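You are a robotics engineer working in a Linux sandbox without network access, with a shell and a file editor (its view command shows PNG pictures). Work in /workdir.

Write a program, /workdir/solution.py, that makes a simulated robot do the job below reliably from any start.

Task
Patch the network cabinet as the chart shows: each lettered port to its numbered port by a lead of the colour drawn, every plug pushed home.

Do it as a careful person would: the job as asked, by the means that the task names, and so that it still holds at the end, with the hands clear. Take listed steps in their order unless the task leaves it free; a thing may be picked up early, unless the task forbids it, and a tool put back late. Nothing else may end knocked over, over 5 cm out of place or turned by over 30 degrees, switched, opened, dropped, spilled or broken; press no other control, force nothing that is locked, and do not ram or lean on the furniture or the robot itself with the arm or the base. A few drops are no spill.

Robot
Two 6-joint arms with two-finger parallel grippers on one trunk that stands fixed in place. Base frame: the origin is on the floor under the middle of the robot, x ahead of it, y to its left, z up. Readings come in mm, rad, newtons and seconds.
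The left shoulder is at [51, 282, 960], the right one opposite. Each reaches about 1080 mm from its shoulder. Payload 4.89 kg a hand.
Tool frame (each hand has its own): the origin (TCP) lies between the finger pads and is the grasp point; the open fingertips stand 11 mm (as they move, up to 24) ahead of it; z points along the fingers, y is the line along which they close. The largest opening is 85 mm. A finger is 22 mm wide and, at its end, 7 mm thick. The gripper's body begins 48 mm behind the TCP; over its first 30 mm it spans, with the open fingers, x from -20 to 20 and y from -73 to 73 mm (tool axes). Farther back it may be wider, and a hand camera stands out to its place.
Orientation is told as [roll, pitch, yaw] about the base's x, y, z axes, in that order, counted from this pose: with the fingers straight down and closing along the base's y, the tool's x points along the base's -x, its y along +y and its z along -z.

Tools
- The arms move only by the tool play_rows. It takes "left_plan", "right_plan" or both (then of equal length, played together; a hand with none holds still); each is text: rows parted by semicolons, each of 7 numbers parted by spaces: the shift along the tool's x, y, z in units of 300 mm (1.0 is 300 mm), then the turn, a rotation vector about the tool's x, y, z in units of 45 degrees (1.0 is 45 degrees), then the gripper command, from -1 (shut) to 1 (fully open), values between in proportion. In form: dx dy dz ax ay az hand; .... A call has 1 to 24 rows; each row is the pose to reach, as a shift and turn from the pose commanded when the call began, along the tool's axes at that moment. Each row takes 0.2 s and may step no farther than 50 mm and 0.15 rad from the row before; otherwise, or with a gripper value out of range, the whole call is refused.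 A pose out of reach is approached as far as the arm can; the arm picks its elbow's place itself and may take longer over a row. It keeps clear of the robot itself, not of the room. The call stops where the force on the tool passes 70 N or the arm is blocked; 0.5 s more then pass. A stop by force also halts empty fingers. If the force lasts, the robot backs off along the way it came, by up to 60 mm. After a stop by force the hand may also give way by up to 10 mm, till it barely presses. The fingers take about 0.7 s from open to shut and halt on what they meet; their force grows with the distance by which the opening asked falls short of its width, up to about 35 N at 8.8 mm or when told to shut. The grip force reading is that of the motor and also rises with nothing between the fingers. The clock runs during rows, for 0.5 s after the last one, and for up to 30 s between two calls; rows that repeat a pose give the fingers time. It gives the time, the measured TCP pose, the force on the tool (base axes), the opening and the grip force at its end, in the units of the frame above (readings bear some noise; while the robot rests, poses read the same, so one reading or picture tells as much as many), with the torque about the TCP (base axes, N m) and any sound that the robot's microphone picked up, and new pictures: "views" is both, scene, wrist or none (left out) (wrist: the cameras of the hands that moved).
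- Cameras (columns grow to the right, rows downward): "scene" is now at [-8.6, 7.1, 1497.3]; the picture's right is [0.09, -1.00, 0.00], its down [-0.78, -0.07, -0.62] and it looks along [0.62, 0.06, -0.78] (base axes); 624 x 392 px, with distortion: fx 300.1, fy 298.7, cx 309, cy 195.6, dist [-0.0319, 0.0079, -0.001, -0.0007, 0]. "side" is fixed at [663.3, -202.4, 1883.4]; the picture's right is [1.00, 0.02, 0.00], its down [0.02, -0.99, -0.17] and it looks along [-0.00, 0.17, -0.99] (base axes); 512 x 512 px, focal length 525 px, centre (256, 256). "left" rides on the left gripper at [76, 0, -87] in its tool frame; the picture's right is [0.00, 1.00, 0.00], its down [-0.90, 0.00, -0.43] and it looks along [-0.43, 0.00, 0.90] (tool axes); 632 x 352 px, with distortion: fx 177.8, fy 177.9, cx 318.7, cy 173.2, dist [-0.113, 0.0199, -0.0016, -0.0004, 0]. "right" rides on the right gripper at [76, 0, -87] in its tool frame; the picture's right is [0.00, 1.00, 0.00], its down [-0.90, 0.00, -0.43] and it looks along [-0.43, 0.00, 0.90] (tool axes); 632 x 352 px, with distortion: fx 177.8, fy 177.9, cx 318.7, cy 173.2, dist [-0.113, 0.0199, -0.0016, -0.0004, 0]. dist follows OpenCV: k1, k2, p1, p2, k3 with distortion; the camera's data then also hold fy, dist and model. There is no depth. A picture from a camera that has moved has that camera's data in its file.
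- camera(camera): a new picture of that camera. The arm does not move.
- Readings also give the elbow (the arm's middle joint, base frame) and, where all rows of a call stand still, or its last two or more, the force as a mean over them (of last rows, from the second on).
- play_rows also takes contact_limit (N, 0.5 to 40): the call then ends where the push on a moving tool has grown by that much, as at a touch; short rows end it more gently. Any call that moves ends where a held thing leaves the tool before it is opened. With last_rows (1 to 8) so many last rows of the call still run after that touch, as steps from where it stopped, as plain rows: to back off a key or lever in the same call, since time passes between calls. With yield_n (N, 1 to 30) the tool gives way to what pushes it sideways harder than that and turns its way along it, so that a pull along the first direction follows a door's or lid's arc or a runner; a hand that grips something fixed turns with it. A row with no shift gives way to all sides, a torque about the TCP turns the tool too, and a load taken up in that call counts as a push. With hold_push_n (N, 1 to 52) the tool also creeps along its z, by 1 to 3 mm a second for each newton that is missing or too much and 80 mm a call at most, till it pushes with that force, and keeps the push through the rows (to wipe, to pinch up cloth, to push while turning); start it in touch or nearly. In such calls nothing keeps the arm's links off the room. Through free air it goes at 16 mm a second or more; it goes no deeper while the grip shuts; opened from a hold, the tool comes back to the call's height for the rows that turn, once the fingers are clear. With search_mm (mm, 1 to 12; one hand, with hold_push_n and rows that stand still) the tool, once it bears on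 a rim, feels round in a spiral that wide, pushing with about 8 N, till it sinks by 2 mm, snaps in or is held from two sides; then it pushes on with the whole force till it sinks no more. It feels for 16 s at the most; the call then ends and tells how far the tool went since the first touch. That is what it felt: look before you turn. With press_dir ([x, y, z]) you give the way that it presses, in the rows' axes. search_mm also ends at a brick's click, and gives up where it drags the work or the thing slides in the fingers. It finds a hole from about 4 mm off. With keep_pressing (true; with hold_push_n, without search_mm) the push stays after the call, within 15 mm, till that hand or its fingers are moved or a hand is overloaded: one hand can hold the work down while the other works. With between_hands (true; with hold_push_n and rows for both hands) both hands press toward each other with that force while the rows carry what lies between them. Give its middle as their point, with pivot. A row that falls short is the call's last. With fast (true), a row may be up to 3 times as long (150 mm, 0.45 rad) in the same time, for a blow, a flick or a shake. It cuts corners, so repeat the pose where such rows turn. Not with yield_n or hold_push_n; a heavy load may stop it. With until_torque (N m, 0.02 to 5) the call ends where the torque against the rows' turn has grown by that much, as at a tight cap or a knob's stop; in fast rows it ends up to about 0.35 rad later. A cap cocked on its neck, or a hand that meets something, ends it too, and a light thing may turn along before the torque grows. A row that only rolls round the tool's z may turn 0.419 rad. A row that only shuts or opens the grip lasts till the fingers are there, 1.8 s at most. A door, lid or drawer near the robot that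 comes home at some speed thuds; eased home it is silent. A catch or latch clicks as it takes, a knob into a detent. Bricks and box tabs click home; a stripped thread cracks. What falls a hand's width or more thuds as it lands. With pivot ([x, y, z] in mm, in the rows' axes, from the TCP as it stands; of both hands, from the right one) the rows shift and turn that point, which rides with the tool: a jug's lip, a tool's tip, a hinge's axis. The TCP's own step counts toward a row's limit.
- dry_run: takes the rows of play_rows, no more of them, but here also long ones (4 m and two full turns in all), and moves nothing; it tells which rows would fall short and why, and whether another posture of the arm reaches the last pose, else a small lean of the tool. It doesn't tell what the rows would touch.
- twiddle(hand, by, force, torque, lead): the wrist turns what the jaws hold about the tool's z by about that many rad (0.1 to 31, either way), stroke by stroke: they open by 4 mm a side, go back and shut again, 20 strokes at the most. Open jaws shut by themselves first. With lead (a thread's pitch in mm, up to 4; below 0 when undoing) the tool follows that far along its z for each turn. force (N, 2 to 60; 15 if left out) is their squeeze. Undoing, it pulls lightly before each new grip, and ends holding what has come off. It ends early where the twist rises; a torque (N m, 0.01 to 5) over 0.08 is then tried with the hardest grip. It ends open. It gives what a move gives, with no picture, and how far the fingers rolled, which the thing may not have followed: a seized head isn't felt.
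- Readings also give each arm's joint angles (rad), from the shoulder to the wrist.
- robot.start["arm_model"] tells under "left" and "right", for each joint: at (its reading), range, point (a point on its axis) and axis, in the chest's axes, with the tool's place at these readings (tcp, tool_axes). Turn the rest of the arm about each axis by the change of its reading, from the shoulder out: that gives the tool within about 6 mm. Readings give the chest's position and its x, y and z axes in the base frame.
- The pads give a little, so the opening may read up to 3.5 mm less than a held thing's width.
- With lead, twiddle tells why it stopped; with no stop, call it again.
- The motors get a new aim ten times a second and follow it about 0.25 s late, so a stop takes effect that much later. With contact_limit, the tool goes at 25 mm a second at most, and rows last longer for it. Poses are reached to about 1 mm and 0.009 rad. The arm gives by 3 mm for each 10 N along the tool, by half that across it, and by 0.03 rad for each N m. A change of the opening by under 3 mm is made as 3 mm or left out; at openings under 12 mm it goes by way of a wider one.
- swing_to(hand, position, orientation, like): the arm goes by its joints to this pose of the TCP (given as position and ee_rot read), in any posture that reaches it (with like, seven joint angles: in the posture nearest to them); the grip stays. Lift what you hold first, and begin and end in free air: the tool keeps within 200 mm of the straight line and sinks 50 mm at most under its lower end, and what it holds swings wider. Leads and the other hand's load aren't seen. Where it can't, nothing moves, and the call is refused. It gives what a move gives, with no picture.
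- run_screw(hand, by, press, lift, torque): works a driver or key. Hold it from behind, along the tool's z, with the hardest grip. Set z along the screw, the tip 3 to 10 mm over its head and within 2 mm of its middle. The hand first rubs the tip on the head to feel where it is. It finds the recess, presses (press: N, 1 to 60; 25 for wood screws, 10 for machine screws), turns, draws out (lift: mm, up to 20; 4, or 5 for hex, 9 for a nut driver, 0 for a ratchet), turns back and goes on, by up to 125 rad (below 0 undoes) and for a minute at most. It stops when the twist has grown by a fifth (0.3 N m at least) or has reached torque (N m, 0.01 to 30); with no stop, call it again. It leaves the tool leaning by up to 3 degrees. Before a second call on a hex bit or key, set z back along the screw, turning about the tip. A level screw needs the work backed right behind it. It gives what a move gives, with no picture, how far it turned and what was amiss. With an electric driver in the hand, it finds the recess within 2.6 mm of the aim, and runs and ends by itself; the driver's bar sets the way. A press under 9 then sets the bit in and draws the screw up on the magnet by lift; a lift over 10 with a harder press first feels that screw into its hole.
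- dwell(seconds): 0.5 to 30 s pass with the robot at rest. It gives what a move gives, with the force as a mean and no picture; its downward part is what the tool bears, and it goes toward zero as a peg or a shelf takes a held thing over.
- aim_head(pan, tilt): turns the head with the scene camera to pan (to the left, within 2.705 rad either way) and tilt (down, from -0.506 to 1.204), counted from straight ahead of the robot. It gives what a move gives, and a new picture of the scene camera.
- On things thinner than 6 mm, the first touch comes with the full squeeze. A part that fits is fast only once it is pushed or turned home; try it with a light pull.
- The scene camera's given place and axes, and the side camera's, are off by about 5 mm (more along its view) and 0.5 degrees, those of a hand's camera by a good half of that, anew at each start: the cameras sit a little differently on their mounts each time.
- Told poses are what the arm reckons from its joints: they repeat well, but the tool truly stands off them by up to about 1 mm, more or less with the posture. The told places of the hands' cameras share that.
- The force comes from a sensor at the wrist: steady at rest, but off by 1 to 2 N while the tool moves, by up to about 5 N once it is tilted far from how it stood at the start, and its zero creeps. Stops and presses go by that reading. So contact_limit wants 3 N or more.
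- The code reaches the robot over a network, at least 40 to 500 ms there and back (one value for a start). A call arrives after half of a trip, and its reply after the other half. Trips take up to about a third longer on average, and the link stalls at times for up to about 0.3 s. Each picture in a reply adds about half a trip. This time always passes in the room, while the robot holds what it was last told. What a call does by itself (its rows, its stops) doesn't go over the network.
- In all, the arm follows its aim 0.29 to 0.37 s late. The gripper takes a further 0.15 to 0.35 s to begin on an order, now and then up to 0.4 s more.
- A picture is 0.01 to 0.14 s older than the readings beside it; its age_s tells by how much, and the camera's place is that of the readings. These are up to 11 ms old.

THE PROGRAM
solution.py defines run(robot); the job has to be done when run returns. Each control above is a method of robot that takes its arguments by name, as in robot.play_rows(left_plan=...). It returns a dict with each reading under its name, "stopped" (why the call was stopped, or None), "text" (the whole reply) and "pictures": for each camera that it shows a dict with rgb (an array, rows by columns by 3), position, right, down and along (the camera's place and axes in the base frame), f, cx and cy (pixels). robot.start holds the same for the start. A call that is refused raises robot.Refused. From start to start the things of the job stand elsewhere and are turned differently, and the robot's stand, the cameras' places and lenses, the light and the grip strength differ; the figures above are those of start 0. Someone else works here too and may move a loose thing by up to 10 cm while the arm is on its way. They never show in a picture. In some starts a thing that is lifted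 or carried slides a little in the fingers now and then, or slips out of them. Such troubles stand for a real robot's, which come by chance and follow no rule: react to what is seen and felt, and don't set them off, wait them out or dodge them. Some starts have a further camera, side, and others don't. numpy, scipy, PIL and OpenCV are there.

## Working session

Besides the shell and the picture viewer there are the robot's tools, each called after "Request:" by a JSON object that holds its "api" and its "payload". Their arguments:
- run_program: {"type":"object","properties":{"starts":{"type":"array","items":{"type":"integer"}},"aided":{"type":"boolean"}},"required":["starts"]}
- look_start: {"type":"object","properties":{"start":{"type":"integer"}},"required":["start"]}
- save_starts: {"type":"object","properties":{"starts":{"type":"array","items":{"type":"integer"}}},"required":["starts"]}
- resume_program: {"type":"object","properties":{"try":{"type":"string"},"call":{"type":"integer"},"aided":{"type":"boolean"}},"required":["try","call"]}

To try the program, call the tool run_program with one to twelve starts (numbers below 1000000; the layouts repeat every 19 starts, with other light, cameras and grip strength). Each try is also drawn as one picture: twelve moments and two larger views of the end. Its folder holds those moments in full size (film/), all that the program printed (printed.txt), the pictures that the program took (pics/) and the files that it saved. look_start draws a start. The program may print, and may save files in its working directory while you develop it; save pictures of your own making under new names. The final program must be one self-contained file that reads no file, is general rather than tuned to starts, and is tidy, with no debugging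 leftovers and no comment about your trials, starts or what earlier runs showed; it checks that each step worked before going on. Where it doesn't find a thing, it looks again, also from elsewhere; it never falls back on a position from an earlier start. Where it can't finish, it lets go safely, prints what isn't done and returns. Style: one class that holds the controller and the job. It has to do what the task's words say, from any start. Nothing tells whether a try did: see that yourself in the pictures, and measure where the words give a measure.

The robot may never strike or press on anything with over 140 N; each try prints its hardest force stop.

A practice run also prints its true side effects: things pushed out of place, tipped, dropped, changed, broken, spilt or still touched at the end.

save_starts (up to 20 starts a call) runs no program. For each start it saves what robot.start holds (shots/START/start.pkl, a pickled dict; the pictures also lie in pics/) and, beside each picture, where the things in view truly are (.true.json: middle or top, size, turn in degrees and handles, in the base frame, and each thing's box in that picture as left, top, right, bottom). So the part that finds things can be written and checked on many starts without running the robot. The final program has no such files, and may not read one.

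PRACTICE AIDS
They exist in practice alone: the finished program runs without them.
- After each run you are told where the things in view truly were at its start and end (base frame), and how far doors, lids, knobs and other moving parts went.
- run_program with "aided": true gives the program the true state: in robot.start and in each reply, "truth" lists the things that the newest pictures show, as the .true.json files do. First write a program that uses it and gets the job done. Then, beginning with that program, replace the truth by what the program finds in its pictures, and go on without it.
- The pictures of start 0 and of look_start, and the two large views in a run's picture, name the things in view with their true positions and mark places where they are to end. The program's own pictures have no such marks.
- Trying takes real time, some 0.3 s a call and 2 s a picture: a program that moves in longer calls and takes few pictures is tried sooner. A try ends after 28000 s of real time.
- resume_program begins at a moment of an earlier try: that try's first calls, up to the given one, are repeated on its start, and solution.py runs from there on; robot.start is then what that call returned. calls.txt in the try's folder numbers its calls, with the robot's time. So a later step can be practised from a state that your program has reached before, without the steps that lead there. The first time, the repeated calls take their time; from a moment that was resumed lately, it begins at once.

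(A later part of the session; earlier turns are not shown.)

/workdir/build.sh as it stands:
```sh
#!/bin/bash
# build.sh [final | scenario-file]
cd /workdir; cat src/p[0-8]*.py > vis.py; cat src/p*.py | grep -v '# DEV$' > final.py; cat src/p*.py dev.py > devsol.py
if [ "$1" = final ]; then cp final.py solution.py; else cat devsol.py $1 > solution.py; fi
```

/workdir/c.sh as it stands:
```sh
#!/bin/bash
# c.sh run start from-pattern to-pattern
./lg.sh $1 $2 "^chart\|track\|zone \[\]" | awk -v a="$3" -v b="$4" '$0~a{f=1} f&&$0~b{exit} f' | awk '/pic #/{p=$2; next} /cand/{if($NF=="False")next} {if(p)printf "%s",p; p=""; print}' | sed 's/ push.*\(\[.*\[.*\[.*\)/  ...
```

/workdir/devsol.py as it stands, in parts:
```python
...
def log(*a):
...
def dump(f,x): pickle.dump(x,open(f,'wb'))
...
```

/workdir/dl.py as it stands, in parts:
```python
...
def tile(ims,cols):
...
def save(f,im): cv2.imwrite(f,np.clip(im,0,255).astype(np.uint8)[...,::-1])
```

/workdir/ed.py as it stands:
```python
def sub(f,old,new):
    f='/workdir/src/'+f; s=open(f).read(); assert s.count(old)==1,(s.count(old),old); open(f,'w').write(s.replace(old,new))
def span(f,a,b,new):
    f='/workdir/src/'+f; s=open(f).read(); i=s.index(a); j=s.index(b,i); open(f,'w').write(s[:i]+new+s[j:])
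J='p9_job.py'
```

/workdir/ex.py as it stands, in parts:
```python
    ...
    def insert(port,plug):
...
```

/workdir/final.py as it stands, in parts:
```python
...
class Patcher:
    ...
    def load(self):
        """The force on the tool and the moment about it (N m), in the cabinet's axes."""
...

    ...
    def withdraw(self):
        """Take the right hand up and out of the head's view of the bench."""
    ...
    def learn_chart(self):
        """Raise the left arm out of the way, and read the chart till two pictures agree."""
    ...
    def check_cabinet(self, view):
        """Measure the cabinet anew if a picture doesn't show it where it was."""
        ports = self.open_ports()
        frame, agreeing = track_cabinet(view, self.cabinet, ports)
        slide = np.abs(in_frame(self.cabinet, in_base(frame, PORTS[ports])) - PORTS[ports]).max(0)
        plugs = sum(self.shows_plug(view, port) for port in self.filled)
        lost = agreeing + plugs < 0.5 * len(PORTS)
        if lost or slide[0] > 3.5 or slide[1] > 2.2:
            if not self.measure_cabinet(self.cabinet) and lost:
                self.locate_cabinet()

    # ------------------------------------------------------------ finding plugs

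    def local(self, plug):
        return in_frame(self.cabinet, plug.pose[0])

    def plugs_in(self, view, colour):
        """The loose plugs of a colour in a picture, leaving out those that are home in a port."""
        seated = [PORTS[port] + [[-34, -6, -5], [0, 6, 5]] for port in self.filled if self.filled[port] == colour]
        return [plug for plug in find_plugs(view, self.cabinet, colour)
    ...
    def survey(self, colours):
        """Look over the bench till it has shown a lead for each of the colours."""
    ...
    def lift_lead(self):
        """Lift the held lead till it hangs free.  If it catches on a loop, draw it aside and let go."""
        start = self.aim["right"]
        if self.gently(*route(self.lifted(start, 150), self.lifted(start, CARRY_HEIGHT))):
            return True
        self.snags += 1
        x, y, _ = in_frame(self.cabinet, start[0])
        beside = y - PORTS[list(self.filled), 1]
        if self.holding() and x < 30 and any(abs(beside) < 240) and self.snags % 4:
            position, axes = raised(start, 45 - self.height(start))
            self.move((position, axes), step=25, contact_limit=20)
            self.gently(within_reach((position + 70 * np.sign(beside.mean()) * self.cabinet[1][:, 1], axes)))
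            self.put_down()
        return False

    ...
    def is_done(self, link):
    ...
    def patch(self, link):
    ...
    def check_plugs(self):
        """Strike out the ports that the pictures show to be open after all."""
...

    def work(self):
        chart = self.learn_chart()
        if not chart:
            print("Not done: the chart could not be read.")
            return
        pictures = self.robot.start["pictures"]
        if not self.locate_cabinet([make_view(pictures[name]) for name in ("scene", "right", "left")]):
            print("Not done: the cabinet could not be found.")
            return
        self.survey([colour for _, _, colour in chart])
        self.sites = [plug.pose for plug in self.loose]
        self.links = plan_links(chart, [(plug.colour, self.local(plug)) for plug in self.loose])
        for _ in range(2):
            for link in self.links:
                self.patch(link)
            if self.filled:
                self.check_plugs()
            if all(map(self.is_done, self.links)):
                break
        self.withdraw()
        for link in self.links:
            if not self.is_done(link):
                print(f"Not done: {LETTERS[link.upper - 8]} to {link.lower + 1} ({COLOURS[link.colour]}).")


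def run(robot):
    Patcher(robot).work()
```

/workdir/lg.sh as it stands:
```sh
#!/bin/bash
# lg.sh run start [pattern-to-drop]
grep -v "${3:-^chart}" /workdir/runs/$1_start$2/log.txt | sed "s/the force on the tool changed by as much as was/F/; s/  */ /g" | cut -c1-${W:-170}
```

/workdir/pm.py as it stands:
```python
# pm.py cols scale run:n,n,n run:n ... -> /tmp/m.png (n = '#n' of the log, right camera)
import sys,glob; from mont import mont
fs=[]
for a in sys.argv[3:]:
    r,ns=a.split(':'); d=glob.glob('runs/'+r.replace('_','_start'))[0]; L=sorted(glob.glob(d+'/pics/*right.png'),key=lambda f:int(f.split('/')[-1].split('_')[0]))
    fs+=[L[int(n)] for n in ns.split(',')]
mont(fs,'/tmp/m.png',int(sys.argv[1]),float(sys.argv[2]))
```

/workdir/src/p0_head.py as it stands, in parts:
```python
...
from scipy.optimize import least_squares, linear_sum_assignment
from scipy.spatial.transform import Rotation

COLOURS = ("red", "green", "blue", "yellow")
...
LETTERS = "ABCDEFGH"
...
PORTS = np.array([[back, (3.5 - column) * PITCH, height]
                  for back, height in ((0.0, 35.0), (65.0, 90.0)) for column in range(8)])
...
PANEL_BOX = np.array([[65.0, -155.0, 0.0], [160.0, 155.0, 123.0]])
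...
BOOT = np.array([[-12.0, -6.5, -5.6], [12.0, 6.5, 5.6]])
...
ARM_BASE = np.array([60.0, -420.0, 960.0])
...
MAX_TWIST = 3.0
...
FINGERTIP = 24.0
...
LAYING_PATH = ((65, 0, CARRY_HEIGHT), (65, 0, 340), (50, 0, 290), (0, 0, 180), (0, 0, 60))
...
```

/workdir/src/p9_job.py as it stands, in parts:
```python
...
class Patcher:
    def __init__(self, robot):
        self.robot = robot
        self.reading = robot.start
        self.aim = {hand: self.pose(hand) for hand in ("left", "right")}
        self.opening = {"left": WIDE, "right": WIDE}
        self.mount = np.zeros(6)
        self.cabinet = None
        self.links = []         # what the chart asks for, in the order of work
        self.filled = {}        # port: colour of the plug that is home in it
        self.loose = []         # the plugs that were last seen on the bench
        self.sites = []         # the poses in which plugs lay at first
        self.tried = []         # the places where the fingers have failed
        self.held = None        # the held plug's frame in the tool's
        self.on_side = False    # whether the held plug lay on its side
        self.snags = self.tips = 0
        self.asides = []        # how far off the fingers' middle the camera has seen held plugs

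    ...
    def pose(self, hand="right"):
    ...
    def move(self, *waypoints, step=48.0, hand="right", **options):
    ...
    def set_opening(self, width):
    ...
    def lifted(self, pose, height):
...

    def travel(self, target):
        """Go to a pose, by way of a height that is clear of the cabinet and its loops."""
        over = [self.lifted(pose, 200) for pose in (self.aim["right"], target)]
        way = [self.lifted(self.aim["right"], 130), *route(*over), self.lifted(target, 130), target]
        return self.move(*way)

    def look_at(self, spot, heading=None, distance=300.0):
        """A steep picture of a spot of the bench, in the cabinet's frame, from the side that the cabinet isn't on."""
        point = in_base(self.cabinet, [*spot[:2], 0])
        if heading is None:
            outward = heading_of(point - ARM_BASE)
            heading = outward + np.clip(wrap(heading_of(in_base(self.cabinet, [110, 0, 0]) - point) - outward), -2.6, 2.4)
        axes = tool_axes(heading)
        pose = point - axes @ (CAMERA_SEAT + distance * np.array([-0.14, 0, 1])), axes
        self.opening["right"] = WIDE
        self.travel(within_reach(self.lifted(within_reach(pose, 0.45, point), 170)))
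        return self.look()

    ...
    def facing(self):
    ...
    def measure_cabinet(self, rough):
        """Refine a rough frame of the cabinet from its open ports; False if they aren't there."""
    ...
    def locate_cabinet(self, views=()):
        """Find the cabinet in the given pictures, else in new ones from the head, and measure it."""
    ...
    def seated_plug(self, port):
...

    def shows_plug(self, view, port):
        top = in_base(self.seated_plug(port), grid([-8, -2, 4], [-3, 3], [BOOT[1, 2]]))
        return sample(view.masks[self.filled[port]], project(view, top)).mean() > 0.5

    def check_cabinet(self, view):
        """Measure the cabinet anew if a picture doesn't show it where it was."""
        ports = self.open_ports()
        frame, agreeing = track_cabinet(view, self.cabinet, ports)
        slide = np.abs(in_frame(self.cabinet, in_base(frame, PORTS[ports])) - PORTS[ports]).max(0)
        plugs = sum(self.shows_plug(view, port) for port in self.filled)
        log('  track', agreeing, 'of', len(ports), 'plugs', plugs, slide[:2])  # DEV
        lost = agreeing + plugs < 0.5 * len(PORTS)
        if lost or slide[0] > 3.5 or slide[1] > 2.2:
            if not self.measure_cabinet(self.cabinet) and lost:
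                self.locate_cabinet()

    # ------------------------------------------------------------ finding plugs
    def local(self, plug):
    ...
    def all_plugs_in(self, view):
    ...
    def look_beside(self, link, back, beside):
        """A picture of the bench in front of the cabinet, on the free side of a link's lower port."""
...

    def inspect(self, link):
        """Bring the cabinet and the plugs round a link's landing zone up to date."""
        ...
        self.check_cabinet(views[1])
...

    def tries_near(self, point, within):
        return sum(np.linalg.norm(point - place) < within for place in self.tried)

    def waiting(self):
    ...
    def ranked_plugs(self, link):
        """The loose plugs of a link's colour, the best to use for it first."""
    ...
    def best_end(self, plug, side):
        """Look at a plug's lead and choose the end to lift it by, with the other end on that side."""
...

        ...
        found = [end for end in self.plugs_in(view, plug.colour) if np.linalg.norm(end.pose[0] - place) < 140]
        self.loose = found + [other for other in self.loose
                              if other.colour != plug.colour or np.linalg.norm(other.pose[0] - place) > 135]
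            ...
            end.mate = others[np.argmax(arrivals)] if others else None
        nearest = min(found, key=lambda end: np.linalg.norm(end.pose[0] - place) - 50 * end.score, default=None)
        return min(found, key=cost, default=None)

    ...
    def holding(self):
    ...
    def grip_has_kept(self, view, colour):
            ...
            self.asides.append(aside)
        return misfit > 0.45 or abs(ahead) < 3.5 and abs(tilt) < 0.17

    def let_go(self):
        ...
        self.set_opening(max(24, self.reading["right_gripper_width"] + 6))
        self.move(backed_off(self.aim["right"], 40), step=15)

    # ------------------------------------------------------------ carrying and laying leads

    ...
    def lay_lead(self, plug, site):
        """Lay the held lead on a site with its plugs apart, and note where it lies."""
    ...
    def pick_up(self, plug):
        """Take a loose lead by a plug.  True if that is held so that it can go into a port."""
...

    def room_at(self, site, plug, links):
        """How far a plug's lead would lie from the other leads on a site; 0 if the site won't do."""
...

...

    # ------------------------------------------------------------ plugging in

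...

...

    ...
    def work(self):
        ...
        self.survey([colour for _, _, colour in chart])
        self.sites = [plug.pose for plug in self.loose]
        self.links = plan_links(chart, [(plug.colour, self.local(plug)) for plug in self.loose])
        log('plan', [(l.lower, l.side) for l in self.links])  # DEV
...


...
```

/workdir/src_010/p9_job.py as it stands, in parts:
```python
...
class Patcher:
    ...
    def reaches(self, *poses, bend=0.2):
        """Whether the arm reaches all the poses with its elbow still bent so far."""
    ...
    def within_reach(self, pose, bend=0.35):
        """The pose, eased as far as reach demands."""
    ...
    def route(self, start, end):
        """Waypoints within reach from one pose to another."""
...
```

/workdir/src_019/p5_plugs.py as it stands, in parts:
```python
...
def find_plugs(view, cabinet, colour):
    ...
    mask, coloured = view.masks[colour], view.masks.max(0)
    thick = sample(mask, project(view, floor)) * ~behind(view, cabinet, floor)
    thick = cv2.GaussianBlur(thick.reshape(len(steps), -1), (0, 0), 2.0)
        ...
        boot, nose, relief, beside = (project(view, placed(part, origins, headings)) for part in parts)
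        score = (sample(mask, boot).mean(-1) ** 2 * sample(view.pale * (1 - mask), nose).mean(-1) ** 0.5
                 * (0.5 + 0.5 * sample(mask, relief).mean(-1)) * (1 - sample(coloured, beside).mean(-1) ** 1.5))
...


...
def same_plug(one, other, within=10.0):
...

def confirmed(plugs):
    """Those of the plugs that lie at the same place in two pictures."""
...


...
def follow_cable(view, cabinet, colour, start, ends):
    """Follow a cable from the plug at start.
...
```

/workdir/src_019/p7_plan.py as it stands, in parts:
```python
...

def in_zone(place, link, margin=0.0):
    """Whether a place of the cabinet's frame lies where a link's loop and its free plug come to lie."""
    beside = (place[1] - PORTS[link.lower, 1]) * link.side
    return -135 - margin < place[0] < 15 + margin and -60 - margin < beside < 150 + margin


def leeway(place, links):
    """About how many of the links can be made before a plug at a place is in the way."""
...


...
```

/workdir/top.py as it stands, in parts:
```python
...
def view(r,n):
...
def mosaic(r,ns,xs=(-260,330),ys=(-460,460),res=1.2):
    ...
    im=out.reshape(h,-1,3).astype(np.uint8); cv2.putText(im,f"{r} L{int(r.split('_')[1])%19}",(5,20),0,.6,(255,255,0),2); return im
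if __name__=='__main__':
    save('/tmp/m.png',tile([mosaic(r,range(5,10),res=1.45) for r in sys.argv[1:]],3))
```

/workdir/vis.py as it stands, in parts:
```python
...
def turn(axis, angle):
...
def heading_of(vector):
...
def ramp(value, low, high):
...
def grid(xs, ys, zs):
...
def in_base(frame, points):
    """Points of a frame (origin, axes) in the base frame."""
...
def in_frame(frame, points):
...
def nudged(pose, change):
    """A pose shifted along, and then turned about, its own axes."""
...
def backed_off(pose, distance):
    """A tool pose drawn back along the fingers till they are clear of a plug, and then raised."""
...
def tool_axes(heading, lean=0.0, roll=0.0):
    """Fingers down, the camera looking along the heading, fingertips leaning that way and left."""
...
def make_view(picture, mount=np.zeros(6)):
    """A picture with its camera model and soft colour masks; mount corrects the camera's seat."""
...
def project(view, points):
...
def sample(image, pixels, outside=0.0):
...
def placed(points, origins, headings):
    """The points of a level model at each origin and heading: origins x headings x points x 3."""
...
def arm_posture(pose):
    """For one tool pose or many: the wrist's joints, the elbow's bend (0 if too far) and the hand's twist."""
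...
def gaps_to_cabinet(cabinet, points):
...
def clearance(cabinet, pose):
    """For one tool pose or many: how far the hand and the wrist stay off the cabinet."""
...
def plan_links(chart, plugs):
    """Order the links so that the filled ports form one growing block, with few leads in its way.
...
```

View /tmp/m.png

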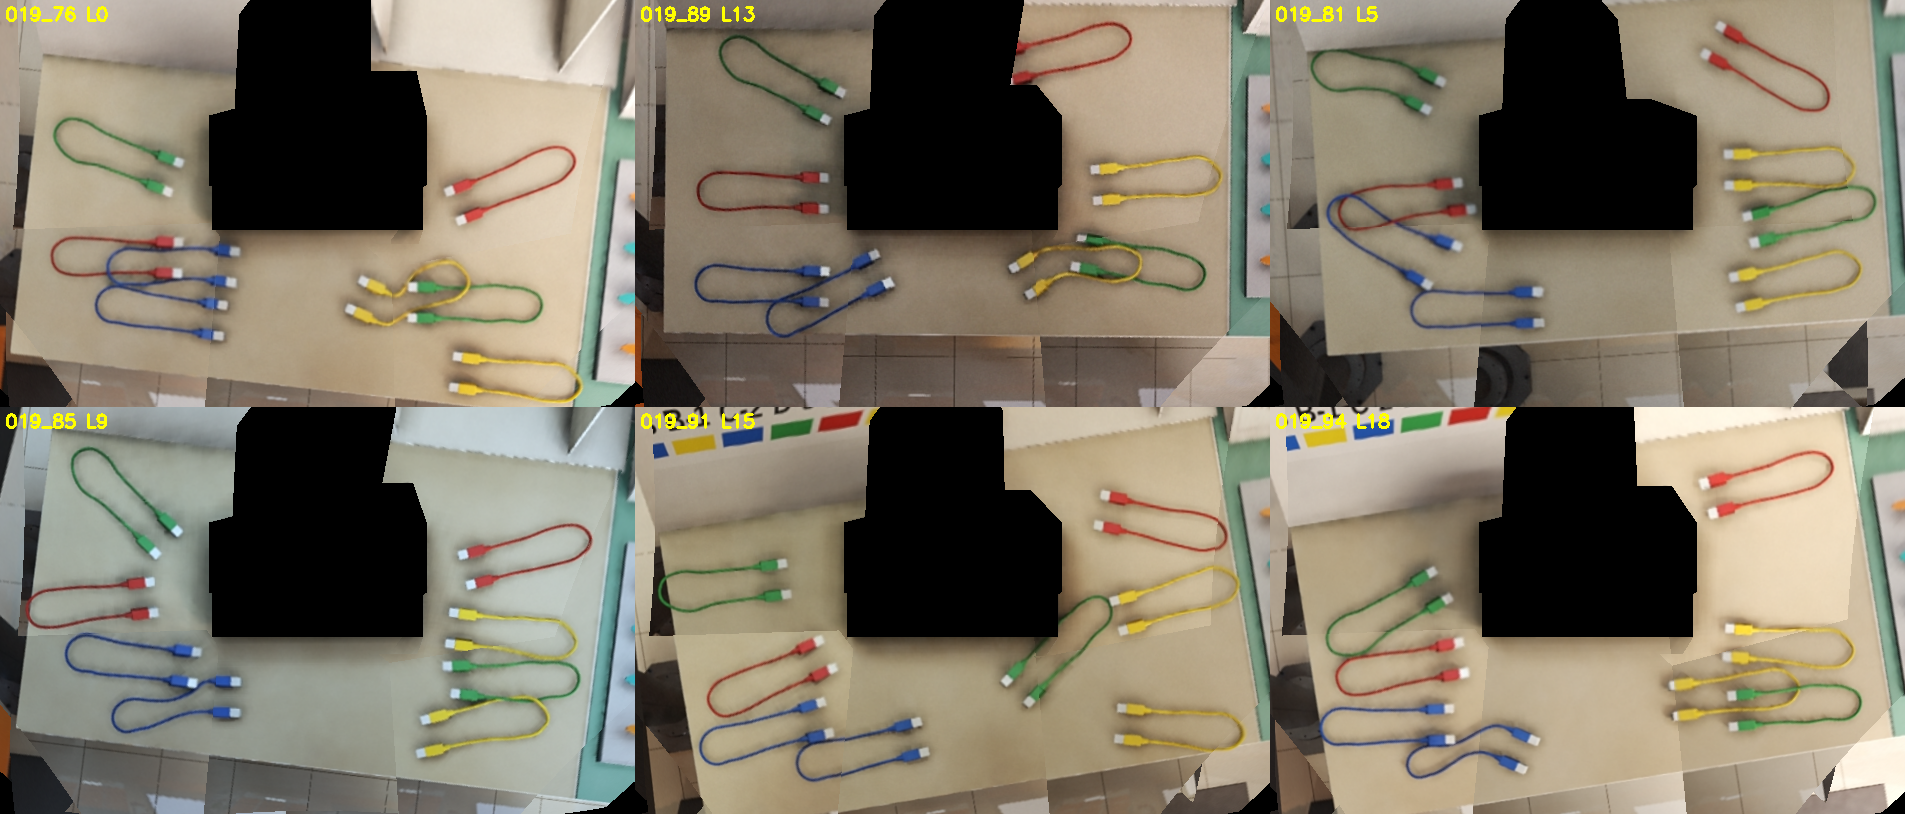

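```bash
cd /workdir && ./c.sh 019 94 "LOWER 2" "LOWER 3" | cut -c1-900; ./c.sh 019 89 "LOWER 6" "UPPER" | cut -c1-700; ./c.sh 019 81 "LOWER 5" "UPPER" | cut -c1-900; ls shots | wc -l; python3 - <<'EOF'
import glob,numpy as np; from PIL import Image
o=[]
for d in glob.glob('/workdir/shots/*'):
    f=glob.glob(d+'/pics/*right.png')
    if f:
        a=np.array(Image.open(f[0]).convert('RGB'))[:190,200:440].reshape(-1,3); o.append((int(np.percentile(a.min(1),70)),d.split('/')[-1]))
print(sorted(o))
EOF
```

```text
LOWER 2 blue -1 368.9;#33 cand [-152 220] 0.94 side 1 (True, 0, 0.01) True; cand [-108 223] 0.91 side -1 (True, 0, 0.01) True;#35 fit [-107.3 222.5 6.3] [0.02 -1.53] roll 0.01; grip 14 along -4 skew 0 [-4.2 0 20.9] 0.15 True short -0 crowd 0;#36 inhand [0.74 0.25] tilt -0.012 0.35; landed -60 95 -0.27 1 0.13; push [12.5 0.1 -0.3] [-11 -0 -0] [-0 0.01] True;
UPPER 8 463.4;#37 mates [([-53, -55], -0.62, 0.88, -2.2, 6)];#39 fit [-54.8 -53.6 5.9] [0.01 -0.47] roll -0.01; !! stop F at [-61 -50 29]; grip 14 along -4 skew 0 [-3.4 0 23.9] 0.15 True short 2.9 crowd 0.03; !! stop F at [-61 -47 140]; !! stop F at [-61 -44 150]; !! stop F at [-63 -48 148];
UPPER 8 502.8;#40 mates [([-53, -55], -0.62, 0.87, -1.9, 9)];#42 fit [-53.4 -54.1 7.9] [0.03 -0.62] roll 0.31; grip 14 along -4 skew 0 [-3.7 0 23.9] 0.15 True short 1.9 crowd 0;#43 inhand [2.72 0.13] tilt 0.001 0.57; push [12.2 -0.4 -1.6] [-13 0 -1] [0 0.02] True;

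LOWER 6 red -1 1272.7;#100 cand [256 -91] 1 side 1 (False, 0.76, 0) True; cand [215 -101] 1 side -1 (False, 1.43, 0.05) True;#102 fit [215.2 -102.4 8.1] [0.04 1.82] roll 0.01; !! stop None at [221 -101 141]; grip 14.9 along -4 skew 0 [-3.8 0 22.8] -0.07 False short 0.6 crowd 0; stage -1 [166 206];#103 mate 14 -44; !! stop F at [189 192 47];
LOWER 6 red -1 1361.8;#106 cand [123 220] 0.97 side 1 (True, 0, 0) True; cand [187 187] 1 side -1 (True, 0, 0.02) True;#108 fit [186.7 189.8 10 ] [0.22 -2.16] roll -0; grip 13.9 along -4 skew 0 [-3.5 0 20.9] 0.29 True short -0.1 crowd 0;#109 inhand [0.69 0.1 ] tilt 0.059 0.33; landed -38 114 -0.26 1 0; push [11.8 -0.3 -0.7] [-12 -0 -1] [-0.05 0.03] True;

LOWER 5 green -1 970.6;#88 cand [183 251] 0.96 side 1 (True, 0, 0) True; cand [223 233] 0.83 side -1 (True, 0, 0.01) True;#90 fit [222.4 231.3 6.4] [-0.02 -2.06] roll 0.02; grip 14.1 along -4 skew 0 [-4 0 21.4] 0.15 True short 0.6 crowd 0;#91 inhand [-4.6 -0.07] tilt 0.36 0.6; landed -27 114 -0.14 0.99 0; push [1.4 0.2 -0.8] [-14 -1 2] [0 0] False; !! stop it sank and bears again, or is held from two sid at [-25 -45 48]; search [5.9 -0.1 -8.9] None; push 6:-0 7:9 7:15 7:14 6:17 7:17 7:18 7:19 7:19 7:19 7:22 7:21 7:23 7:23 8:24 8:25 8:25 8:25 8:26 8:26 8:27 8:26 8:27 9:27 9:27 ; stage -1 [182 253];#92 !! stop F at [210 242 47];
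LOWER 5 green -1 1149.6;#95 cand [211 237] 0.98 side -1 (True, 0, 0) True; cand [155 254] 0.92 side 1 (True, 0, 0) True;#97 fit [210.1 238.9 10.1] [-0.33 -1.97] roll 0.11; grip 14.5 along -4 skew 0 [-4.4 0 24 ] 0.04 True short 0.4 crowd 0;#98 inhand [-0.8 0.21] tilt 0.046 0.36; landed -37 124 -0.32 1 0; push [14 -0.7 0.3] [-9 -0 -1] [-0 0] True;
19
[(100, '6'), (108, '18'), (114, '5'), (115, '9'), (119, '15'), (129, '10'), (130, '11'), (133, '1'), (133, '7'), (135, '17'), (135, '4'), (140, '0'), (141, '16'), (143, '12'), (145, '8'), (152, '3'), (161, '14'), (168, '2'), (171, '13')]
```

```bash
cd /workdir && python3 - <<'EOF'
import glob,re,numpy as np
R=[]
for f in glob.glob('runs/01[389]_*/log.txt'):
    L=open(f).read().split('\n')
    for i,l in enumerate(L):
        m=re.match(r'  inhand \[\s*(\S+)\s+(\S+)\s*\] tilt (\S+) (\S+)',l)
        if m:
            a,s,t,mf=map(float,m.groups())
            nxt=[x for x in L[i+1:i+7] if not x.startswith('  landed')][0]
            res='ok' if nxt.startswith('  push') and nxt.endswith('True') else 'rim' if nxt.startswith('  push') else '-'
            R.append((f.split('/')[1][:12],a,s,t,mf,res))
print(len(R),sum(r[5]=='rim' for r in R))
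for r in sorted(R,key=lambda r:-abs(r[3])):
    if abs(r[3])>0.16 or abs(r[1])>3.5: print(*r)
print('rims'); print([r[1:5] for r in R if r[5]=='rim'])
EOF
python3 - <<'EOF'
import sys; sys.path.insert(0,'/workdir'); import os; os.chdir('/workdir')
from top import *
for r,n in (('019_79',157),('019_79',136),('019_79',186),('019_79',9)):
    v,cab=view(r,n); w=v.rgb.min(2)[:170]; print(r,n,np.percentile(w,[10,30,50,70,90]), v.rgb[100,100],v.rgb[60,450])
o=[]
for d in sorted(glob.glob('runs/01[039]_*')):
    r=d.split('/')[1].replace('start','')
    try: v,cab=view(r,7); o.append((int(np.percentile(v.rgb.min(2)[60:190,200:440],70)),r[4:]))
    except Exception as e: pass
print(sorted(o))
EOF
```

```text
387 26
019_start81 -4.6 -0.07 0.36 0.6 rim
013_start59 -3.8 0.72 0.342 0.49 ok
013_start62 -4.43 0.84 0.29 0.27 -
013_start61 2.36 -0.34 0.281 0.71 ok
013_start57 -0.69 -0.57 0.274 0.6 ok
019_start76 3.08 -0.92 0.256 0.76 rim
019_start85 2.72 0.89 0.225 0.47 -
019_start76 -2.31 -1.57 0.212 0.58 ok
019_start82 -0.13 0.2 0.198 0.74 ok
019_start82 2.15 -0.34 -0.174 0.71 ok
013_start61 0.42 -1.49 0.173 0.8 ok
013_start61 1.29 -0.46 -0.168 0.88 ok
019_start85 -4.45 0.94 0.071 0.78 -
rims
[(-0.13, -0.01, 0.142, 0.41), (0.45, 0.6, 0.111, 0.4), (0.08, 0.78, 0.155, 0.41), (0.87, 0.74, 0.027, 0.46), (0.87, 0.42, 0.02, 0.45), (0.26, 0.6, 0.116, 0.37), (0.37, 0.42, 0.125, 0.37), (1.79, -0.34, 0.044, 0.57), (0.87, 0.14, 0.023, 0.28), (-0.66, 0.45, 0.119, 0.38), (-0.89, -0.38, 0.091, 0.47), (0.13, -0.43, 0.031, 0.29), (-0.25, 0.49, 0.086, 0.29), (0.79, 1.17, 0.036, 0.5), (-2.47, -0.08, 0.039, 0.71), (-4.6, -0.07, 0.36, 0.6), (-0.24, -0.48, 0.026, 0.68), (-0.32, -0.43, -0.009, 0.83), (1.39, -1.22, -0.077, 0.75), (2.25, -0.98, -0.105, 0.79), (1.49, -0.62, -0.118, 0.77), (3.08, -0.92, 0.256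, 0.76), (0.48, -0.77, -0.044, 0.8), (1.23, -0.83, -0.09, 0.75), (1.25, -1.25, -0.021, 0.79), (1.17, -1.02, -0.08, 0.79)]
019_79 157 [131. 197. 213. 232. 251.] [255. 255. 250.] [254. 246. 216.]
019_79 136 [139. 198. 214. 233. 249.] [255. 255. 248.] [255. 249. 219.]
019_79 186 [113. 184. 193. 210. 249.] [246. 255. 255.] [243. 223. 194.]
019_79 9 [132. 194. 213. 241. 255.] [255. 255. 255.] [233. 213. 181.]
[(88, '66'), (101, '89'), (117, '61'), (120, '81'), (122, '91'), (127, '57'), (131, '63'), (132, '71'), (133, '76'), (137, '65'), (137, '84'), (138, '72'), (138, '75'), (142, '85'), (147, '73'), (147, '77'), (150, '86'), (150, '94'), (151, '59'), (157, '82'), (161, '83'), (164, '68'), (166, '62'), (203, '79')]
```

```bash
cd /workdir && ./c.sh 019 76 "LOWER 7" "check" | cut -c1-600 | head -4; python3 pm.py 2 0.8 019_76:$(./c.sh 019 76 "LOWER 7" "check" | head -3 | grep -o '#[0-9]* fit' | head -2 | tr -d '#fit ' | awk '{printf "%s,%s,", $1, $1+1}' | sed 's/,$//')
```

```text
LOWER 7 yellow -1 1817;#136cabinet (array([0.82, -0.43, -0.25]), 0.002, array([-0.84, 1.44, -3.91]));#137 cand [-129 -146] 0.49 side 1 (True, 0, 0.3) True; cand [-105 -162] 0.46 side -1 (True, 0, 0.26) True;#139 fit [-103.4 -159.5 8.9] [0.07 -2.77] roll -0.27; !! stop F at [-97 -157 38]; grip 21.3 along -4 skew 0 [-4.7 0 30 ] 0.14 True short 9.9 crowd 0.25;
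LOWER 7 yellow -1 1865.3;#142 cand [-129 -145] 0.6 side 1 (True, 0, 0.13) True; cand [-103 -165] 0.42 side -1 (True, 0, 0.29) True;#144 fit [-102.4 -162.6 8.8] [0.06 -2.79] roll -0.22; grip 1.9 along -64 skew 0 [-63.7 0 18.9] 0.02 False short -0.5 crowd 0; stage -1 [61 239]; !! stop F at [-42 -140 164]; snag;
LOWER 7 yellow -1 1931.2;#150cabinet None; heard pop, thud, thud, thud;#154cabinet None;#158cabinet None;#159 cand [-244 -215] 0.92 side -1 (True, 0.33, 0.36) True; cand [-188 -223] 0.93 side 1 (True, 0.08, 0.02) True;#161 fit [-187.5 -221.6 6.6] [-0.02 1.43] roll -0.04; grip 14.1 along -4 skew 0 [-3.7 0 19.5] 0.03 True short 0.1 crowd 0; stage 1 [61 239];#162 mate 10 38;
```

View /tmp/m.png

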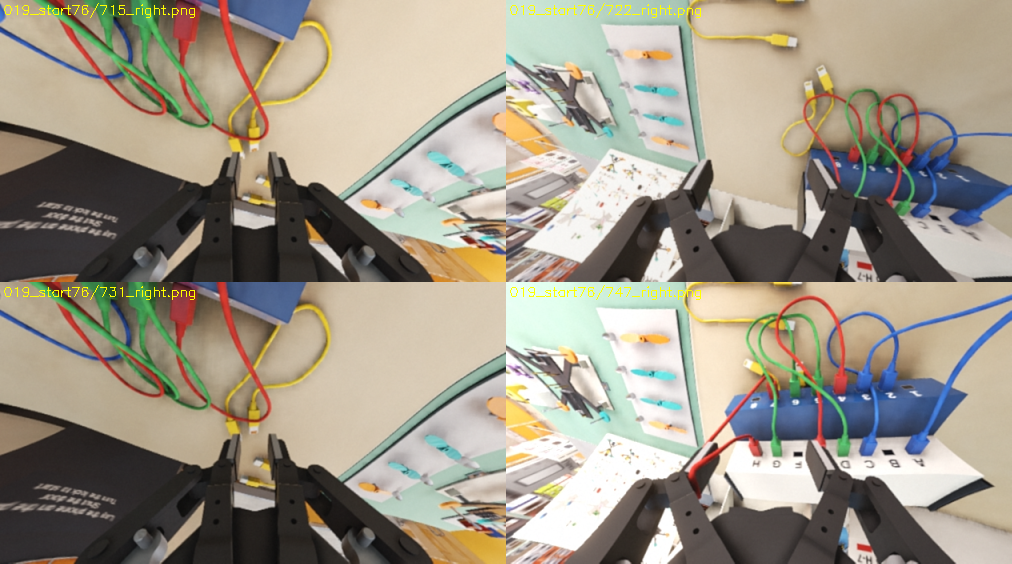

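```bash
cd /workdir && python3 - <<'EOF'
from ed import *
# overexposure
sub('p5_plugs.py',"""    thick = sample(mask, project(view, floor))""","""    pale = np.maximum(view.pale, 0.6 * ramp(view.rgb.min(2), 205, 240)) * (1 - mask)
    thick = sample(mask, project(view, floor))""")
sub('p5_plugs.py',"sample(view.pale * (1 - mask), nose)","sample(pale, nose)")
sub('p5_plugs.py','''def confirmed(plugs):''','''def shows_boot(view, colour, pose):
    top = in_base(pose, grid([-8, -2, 4], [-3, 3], [BOOT[1, 2]]))
    return sample(view.masks[colour], project(view, top)).mean() > 0.5


def confirmed(plugs):''')
span(J,"    def shows_plug(","    def check_cabinet(",'''    def shows_plug(self, view, port):
        return shows_boot(view, self.filled[port], self.seated_plug(port))

''')
# zones for many places
span('p7_plan.py','def in_zone(','def leeway(','''def in_zone(place, link, margin=0.0):
    """For places in the cabinet's frame: whether a link's loop and its free plug come to lie there."""
    beside = (place[..., 1] - PORTS[link.lower, 1]) * link.side
    return (abs(place[..., 0] + 60) < 75 + margin) & (abs(beside - 45) < 105 + margin)


''')
# list of loose plugs
span(J,"    def inspect(","    def tries_near(",'''    def update_loose(self, seen, views, covered):
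        """Enter newly seen plugs, and strike out those of the covered ones that the pictures don't show."""
        gone = [plug for plug in covered if not any(shows_boot(view, plug.colour, plug.pose) for view in views)]
        self.loose = seen + [plug for plug in self.loose if all(plug is not other for other in gone)
                             and not any(same_plug(plug, new, 25) for new in seen)]

    def inspect(self, link):
        """Bring the cabinet and the plugs round a link's landing zone up to date."""
        views = [self.look_beside(link, -100, beside) for beside in (150, 50)]
        self.check_cabinet(views[1])
        self.update_loose(confirmed([plug for view in views for plug in self.all_plugs_in(view)]), views,
                          [plug for plug in self.loose if in_zone(self.local(plug), link, 10)])

''')
span(J,"        self.loose = found + [other for other in self.loose","        nearest = min(found",'''        self.loose = [other for other in self.loose if other is not plug]
        self.update_loose(found, [view], [other for other in self.loose if other.colour == plug.colour
                                          and np.linalg.norm(other.pose[0] - place) < 135])
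        for end in found:
            others = [other for other in found if other is not end]
            arrivals, end.side = follow_cable(view, self.cabinet, end.colour, end.pose, others)
            end.mate = others[np.argmax(arrivals)] if others else None
            beside = in_frame(end.pose, end.mate.pose[0])[1] if others and max(arrivals) > -20 else 0
            if abs(beside) > 20 and np.sign(beside) != end.side: log('  crossed', round(beside), round(max(arrivals)))  # DEV
            if abs(beside) > 20:
                end.side = np.sign(beside)
''')
# sites
span(J,"    def room_at(","    # ------------------------------------------------------------ plugging in",'''    def easy_to_grip(self, site, side):
        """Whether both plugs of a lead that is laid on a site can be gripped for a port."""
        axes = tool_axes(heading_of(site[1][:, 0]), 0.15)
        poses = [(in_base(site, [0, beside * side, FINGERTIP]), axes) for beside in (-30, 45)]
        return all(reaches(pose, 0.4) and abs(arm_posture(pose).twist) < MAX_TWIST - 0.4
                   and clearance(self.cabinet, pose) > 15 for pose in poses)

    def free_site(self, plug, links=()):
        """The roomiest site for a plug's lead outside the links' landing zones, and the room round it."""
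        places = in_base(self.cabinet, grid(np.arange(-205, 240, 20), np.arange(-320, 321, 20), [0]))
        headings = self.facing() + np.linspace(-np.pi / 2, np.pi / 2, 5)
        lead, ends, ahead = (placed(grid(alongs, np.array([-25, 8, 40]) * plug.side, [0]), places, headings)
                             for alongs in (np.linspace(-150, 25, 8), [-55, 0, 25], [LAYING_PATH[0][0]]))
        taken = [in_base(other.pose, grid(np.linspace(-160, 25, 12), [0], [0]))
                 for other in self.loose if other is not plug and other is not plug.mate]
        taken += [in_base(self.cabinet, grid(np.arange(-150, 1, 25), PORTS[port, 1] + np.arange(-70, 71, 20), [0]))
                  for port in self.filled]
        gaps = KDTree(np.vstack(taken + [self.cabinet[0]])).query(lead)[0].min(-1)
        inside = self.depth_on_bench(np.concatenate([ends, ahead], 2)).min(-1)
        rooms = np.clip(np.minimum(gaps, 25 + inside), 1, 55) * (inside >= 0)
        rooms *= gaps_to_cabinet(self.cabinet, lead).min(-1) > 30
        for link in links:
            rooms *= ~in_zone(in_frame(self.cabinet, ends), link, 10).any(-1)
        merits = rooms * (1 - np.linalg.norm(places - ARM_BASE, axis=1, keepdims=True) / 4000)
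        for i, j in zip(*np.unravel_index(np.argsort(-merits, None), merits.shape)):
            site = places[i], turn("z", headings[j])
            if not rooms[i, j]:
                break
            if self.easy_to_grip(site, plug.side):
                return site, rooms[i, j]
        return nudged(self.cabinet, [-65, 0, 0]), 0.0

    def depth_on_bench(self, points):
        """How far points lie inside the part of the bench that things were seen to lie on."""
        return -(points[..., :2] @ self.bench[:, :2].T + self.bench[:, 2]).max(-1)

    def clear_zone(self, link):
        """Move the leads that lie in a link's landing zone away, all but the one that it will use."""
        for _ in range(3):
            self.inspect(link)
            own = self.ranked_plugs(link)[:2]
            blocking = [plug for plug in self.loose if in_zone(self.local(plug), link, 25 * (link.landings > 0))
                        and all(plug is not other for other in own) and self.tries_near(plug.pose[0], 25) < 2]
            log('  zone', [(p.colour, *self.local(p)[:2].round().tolist()) for p in blocking])  # DEV
            if not blocking:
                return
            plug = self.best_end(blocking[0], 0)
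            sites = (self.free_site(plug, links) for links in (self.waiting(), [link]) if plug)
            site = next((site for site, room in sites if room >= 15), None)
            if site:
                log('PARK', COLOURS[plug.colour], in_frame(self.cabinet, site[0]).round(), self.reading["t"])  # DEV
                self.pick_up(plug)
                if self.holding():
                    self.lay_lead(plug, site)

''')
sub(J,"        self.sites = []         # the poses in which plugs lay at first\n","        self.bench = None       # the edges of the part of the bench that is known, as line equations\n")
sub(J,"""        self.sites = [plug.pose for plug in self.loose]
""","""        known = [in_base(plug.pose, grid([-90, 25], [-12, 12], [0])) for plug in self.loose]
        known.append(in_base(self.cabinet, grid([-121, PANEL_BOX[1, 0]], PANEL_BOX[:, 1], [0])))
        self.bench = ConvexHull(np.vstack(known)[:, :2]).equations
""")
sub('p0_head.py',"from scipy.spatial.transform","from scipy.spatial import ConvexHull, KDTree\nfrom scipy.spatial.transform")
sub(J,"return misfit > 0.45 or abs(ahead)","return misfit > 0.45 and abs(tilt) < 0.3 or abs(ahead)")
# guarded rise
span(J,"    def travel(","    def look_at(",'''    def rise(self):
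        """Raise the empty hand clear of the loops, working off any cable that hangs on it."""
        start, opening = self.aim["right"], self.opening["right"]
        for count, aside in enumerate((0, 0, -25, 25, 0)):
            over = start[0] + aside * self.cabinet[1][:, 1], start[1]
            if self.move(self.lifted(start, 130), within_reach(self.lifted(over, 235), 0.2), contact_limit=8 + 4 * count):
                self.opening["right"] = opening
                return
            log('  hooked')  # DEV
            self.move(self.lifted(start, 130), start, contact_limit=10)
            self.set_opening(40 * (count % 2))
        raise RuntimeError("a cable hangs on the hand")

    def travel(self, target):
        """Go to a pose, by way of a height that is clear of the cabinet and its loops."""
        over = [self.lifted(pose, 200) for pose in (self.aim["right"], target)]
        way = [self.lifted(self.aim["right"], 130), *route(*over), self.lifted(target, 130), target]
        return self.move(*way)

''')
sub(J,"""        self.move(backed_off(self.aim["right"], 40), step=15)
""","""        self.move(backed_off(self.aim["right"], 40), step=15)
        self.rise()
""")
sub(J,"""            if not self.measure_cabinet(self.cabinet) and lost:
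                self.locate_cabinet()
""","""            if not self.measure_cabinet(self.cabinet) and lost and not self.locate_cabinet():
                raise RuntimeError("the cabinet is no longer to be found")
""")
EOF
grep -n "let_go()" src/p9_job.py; grep -h "track" runs/01[39]_*/log.txt | awk '{print $2+$6}' | sort -n | uniq -c
```

```text
381:            self.let_go()
469:            self.let_go()
479:        self.let_go()
626:        self.let_go()
     10 0
      3 9
     12 10
     18 11
     78 12
    214 13
    162 14
```

```bash
cd /workdir && python3 - <<'EOF'
from ed import *
span(J,"        lost = agreeing + plugs","    # ------------------------------------------------------------ finding plugs",'''        shown = (agreeing + plugs) / len(PORTS)
        if (shown < 0.5 or slide[0] > 3.5 or slide[1] > 2.2) and not self.measure_cabinet(self.cabinet):
            if shown < 0.5 and not self.locate_cabinet() and shown < 0.25:
                raise RuntimeError("the cabinet is no longer to be found")

''')
span(J,"            if self.move(self.lifted(start, 130), within_reach(self.lifted(over","            log('  hooked')",'''            self.move(*(within_reach(pose, 0.2) for pose in (self.lifted(start, 130), self.lifted(over, 235))),
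                      contact_limit=8 + 4 * count)
            if not self.reading["stopped"]:
                return
''')
sub(J,'''        start, opening = self.aim["right"], self.opening["right"]
''','''        start = self.aim["right"]
''')
span(J,"    def work(self):","def run(robot)",'''    def prepare(self):
        """Read the chart, find the cabinet and the leads, and settle the order of work."""
        chart = self.learn_chart()
        if not chart:
            raise RuntimeError("the chart could not be read")
        pictures = self.robot.start["pictures"]
        if not self.locate_cabinet([make_view(pictures[name]) for name in ("scene", "right", "left")]):
            raise RuntimeError("the cabinet could not be found")
        self.robot.aim_head(pan=0.0, tilt=0.85)  # DEV
        self.survey([colour for _, _, colour in chart])
        known = [in_base(plug.pose, grid([-90, 25], [-12, 12], [0])) for plug in self.loose]
        known.append(in_base(self.cabinet, grid([-121, PANEL_BOX[1, 0]], PANEL_BOX[:, 1], [0])))
        self.bench = ConvexHull(np.vstack(known)[:, :2]).equations
        self.links = plan_links(chart, [(plug.colour, self.local(plug)) for plug in self.loose])
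        log('plan', [(l.lower, l.side) for l in self.links])  # DEV

    def work(self):
        try:
            self.prepare()
            for _ in range(2):
                for link in self.links:
                    self.patch(link)
                if self.filled:
                    self.check_plugs()
                if all(map(self.is_done, self.links)):
                    break
            self.withdraw()
        except RuntimeError as reason:
            print(f"Not done: {reason}.")
        for link in self.links:
            if not self.is_done(link):
                print(f"Not done: {LETTERS[link.upper - 8]} to {link.lower + 1} ({COLOURS[link.colour]}).")
        print(len(self.filled), self.reading["t"])  # DEV


''')
EOF
./build.sh; cat > t28.py <<'EOF'
import sys,time; from top import *; import final as F
from types import SimpleNamespace as S
from scipy.spatial import ConvexHull
def patcher(r):
    p=F.Patcher.__new__(F.Patcher); v,p.cabinet=view(r,5); p.filled={}; p.tried=[]
    L=open('runs/'+r.replace('_','_start')+'/log.txt').read().split('\n')
    n=int([l for l in L if l.startswith('survey')][0].split()[1])
    first=[i for i,l in enumerate(L) if l.startswith('survey')][0]
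    last=int([l for l in L[:first] if ' pic #' in l][-1].split()[1][1:])
    vs=[view(r,k)[0] for k in range(last-n+1,last+1)]
    p.loose=F.confirmed([q for v in vs for q in p.all_plugs_in(v)])
    known = [in_base(plug.pose, grid([-90, 25], [-12, 12], [0])) for plug in p.loose]
    known.append(in_base(p.cabinet, grid([-121, PANEL_BOX[1, 0]], PANEL_BOX[:, 1], [0])))
    p.bench = ConvexHull(np.vstack(known)[:, :2]).equations
    p.links=plan_links([(0,2,2),(1,0,3),(2,1,2),(3,4,1),(4,3,0),(5,7,3),(6,5,1),(7,6,0)],[(q.colour,p.local(q)) for q in p.loose])
    return p,vs
if __name__=='__main__':
  ims=[]
  for r in sys.argv[1:]:
    p,vs=patcher(r); im=mosaic(r,range(5,10),res=1.45); t=time.time(); out=[]
    def draw(site,side,c):
        P=in_frame(p.cabinet,in_base(site,[[25,-25*side,0],[-150,-25*side,0],[-150,40*side,0],[25,40*side,0]]))
        cv2.polylines(im,[np.int32(np.c_[(460-P[:,1])/1.45,(330-P[:,0])/1.45])],False,c,1)
    pl=S(side=-1,mate=None)
    for name,links,c in (('stage',[],(255,0,255)),('park',p.links,(0,0,0)),('park1',p.links[:1],(255,128,0))):
        s,room=p.free_site(pl,links); out.append((name,round(room))); draw(s,-1,c)
    p.loose=[q for q in p.loose if q.colour!=2]; p.filled={k:0 for k in (0,1,2,8,9,10)}
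    s,room=p.free_site(pl,p.waiting()); out.append(('later',round(room))); draw(s,-1,(0,255,255))
    print(r,out,round(time.time()-t,2)); ims.append(im)
  save('/tmp/m.png',tile(ims,3))
EOF
python3 t28.py 019_76 019_89 019_81 019_85 019_91 019_94
```

```text
019_76 [('stage', 42), ('park', 8), ('park1', 11), ('later', 11)] 0.18
019_89 [('stage', 34), ('park', 9), ('park1', 12), ('later', 39)] 0.17
019_81 [('stage', 43), ('park', 18), ('park1', 37), ('later', 18)] 0.19
019_85 [('stage', 48), ('park', 9), ('park1', 11), ('later', 22)] 0.18
019_91 [('stage', 31), ('park', 8), ('park1', 10), ('later', 11)] 0.18
019_94 [('stage', 55), ('park', 9), ('park1', 12), ('later', 29)] 0.18
```

View /tmp/m.png

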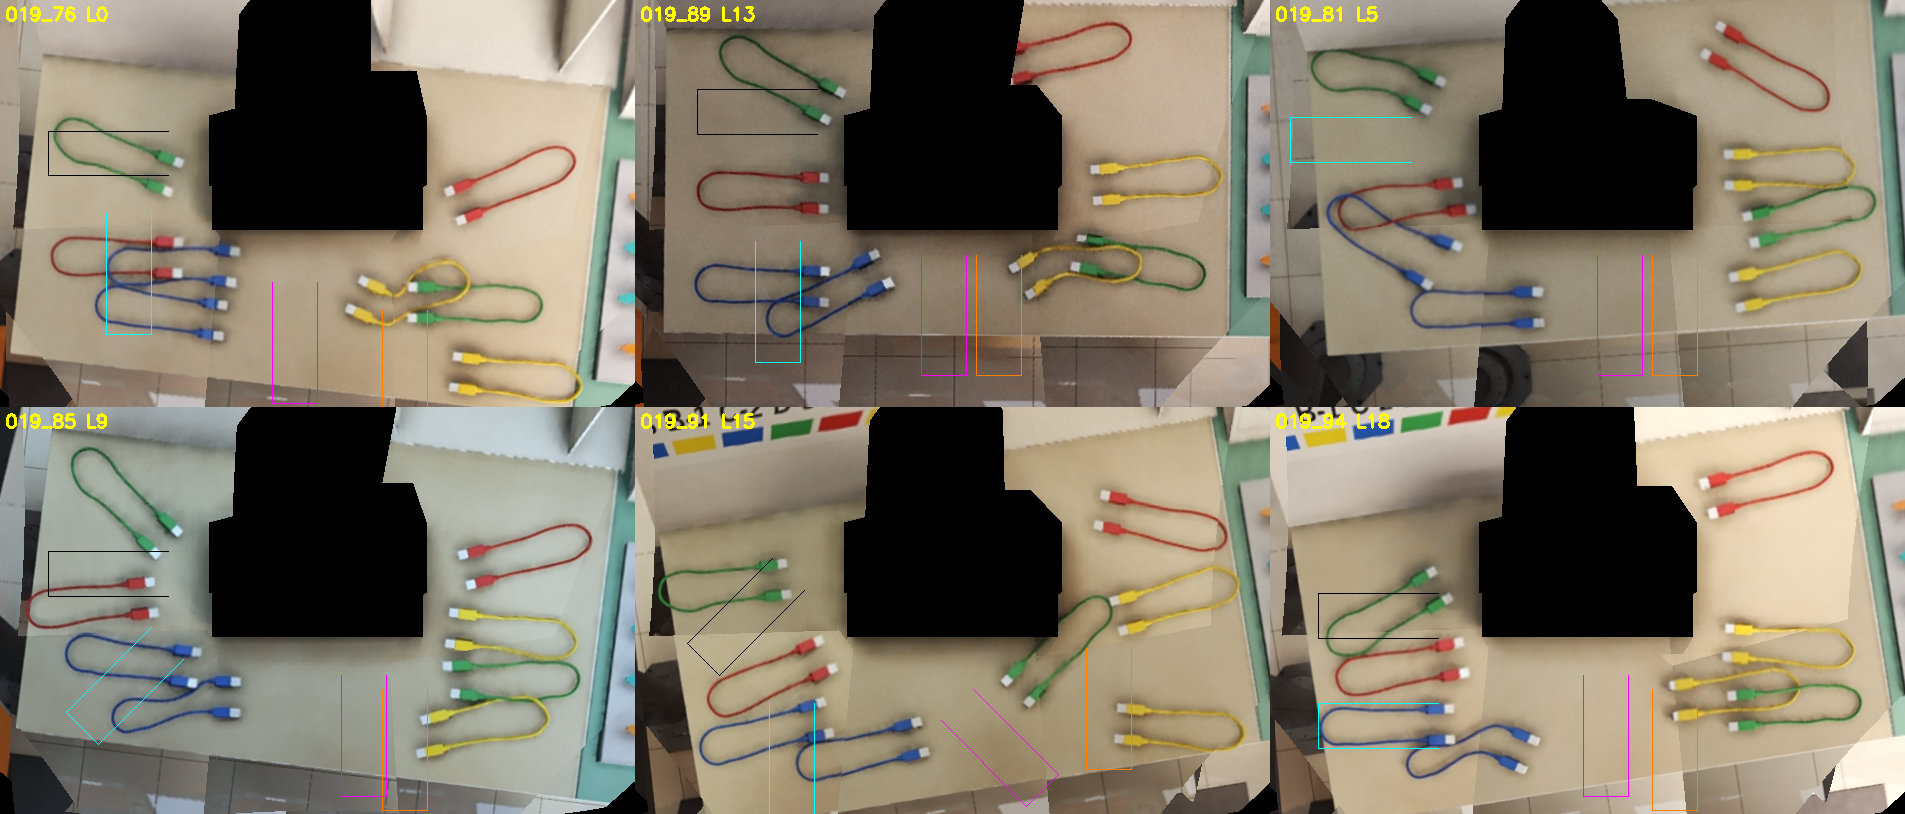

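```bash
cd /workdir && cat > t29.py <<'EOF'
from t28 import *
out={}
for r in '019_76 019_77 013_59 019_79 013_61 019_81 019_82 019_83 019_84 019_85 019_86 013_68 010_31 019_89 013_71 019_91 013_73 010_36 019_94'.split():
    try: p,vs=patcher(r)
    except Exception as e: print(r,e); continue
    L=int(r[4:])%19; out[L]=(r,p.cabinet,[(q.colour,q.pose) for q in p.loose]); print(L,len(p.loose),end='; ')
pickle.dump(out,open('layouts.pkl','wb'))
EOF
python3 t29.py; cat > t30.py <<'EOF'
from vis import *; import pickle
D=pickle.load(open('layouts.pkl','rb'))
CH=[(0,2,2),(1,0,3),(2,1,2),(3,4,1),(4,3,0),(5,7,3),(6,5,1),(7,6,0)]
def depth(pl,link):
    b=(pl[1]-PORTS[link.lower,1])*link.side; return min(75-abs(pl[0]+60),105-abs(b-45))
def show(plugs):
    links=plan_links(CH,plugs); left=list(range(len(plugs))); s=''
    for c,link in enumerate(links):
        used=sorted((i for i in left if plugs[i][0]==link.colour),key=lambda i:leeway(plugs[i][1],links[c:]))[:2]
        bl=[i for i in left if i not in used and in_zone(plugs[i][1],link)]
        left=[i for i in left if i not in used+bl]
        s+=f' {link.lower}{"+" if link.side>0 else "-"}'+''.join(f'({COLOURS[plugs[i][0]][0]} {plugs[i][1][0]:.0f},{(plugs[i][1][1]-PORTS[link.lower,1])*link.side:.0f})' for i in bl)
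    return s
if __name__=='__main__':
  for L,(r,cab,P) in sorted(D.items()):
    print(L,show([(c,in_frame(cab,p[0])) for c,p in P]))
EOF
echo; python3 t30.py
```

```text
0 16; 1 16; 2 16; 3 16; 4 16; 5 16; 6 16; 7 16; 8 16; 9 16; 10 16; 11 16; 010_31 list index out of range
13 16; 14 16; 15 16; 16 16; 010_36 list index out of range
18 16; 
0  1-(y -127,138) 2-(y -85,126) 3- 4- 5- 6- 7- 0+
1  1- 2-(y -100,123) 3- 0+ 4- 5- 6- 7-
2  1- 2- 3- 4- 5- 0+ 6- 7-
3  1- 0+ 2- 3- 4- 5- 6-(y -19,138) 7-
4  1- 2- 0+ 3- 4- 5- 6- 7-
5  1- 2- 3- 4- 5- 0+ 6- 7-
6  1- 2- 0+ 3- 4- 5- 6- 7-
7  0- 1- 2- 3- 4- 5- 6- 7-
8  3- 4- 2+ 1+ 0+ 5- 6- 7-
9  1- 2- 3- 0+ 4- 5- 6- 7-
10  0- 1- 2- 3- 4- 5- 6-(y -29,145) 7-
11  1- 2- 3- 4- 0+ 5- 6- 7-
13  2+ 1+ 0+ 3- 4- 5- 6- 7-
14  1- 2- 0+ 3- 4- 5- 6- 7-
15  4- 5- 6- 7- 3+(b -131,55) 2+ 1+ 0+
16  1- 2- 3- 4- 5- 0+ 6- 7-
18  0- 1- 2- 3- 4- 5- 6-(y 11,150)(y -35,148) 7-
```

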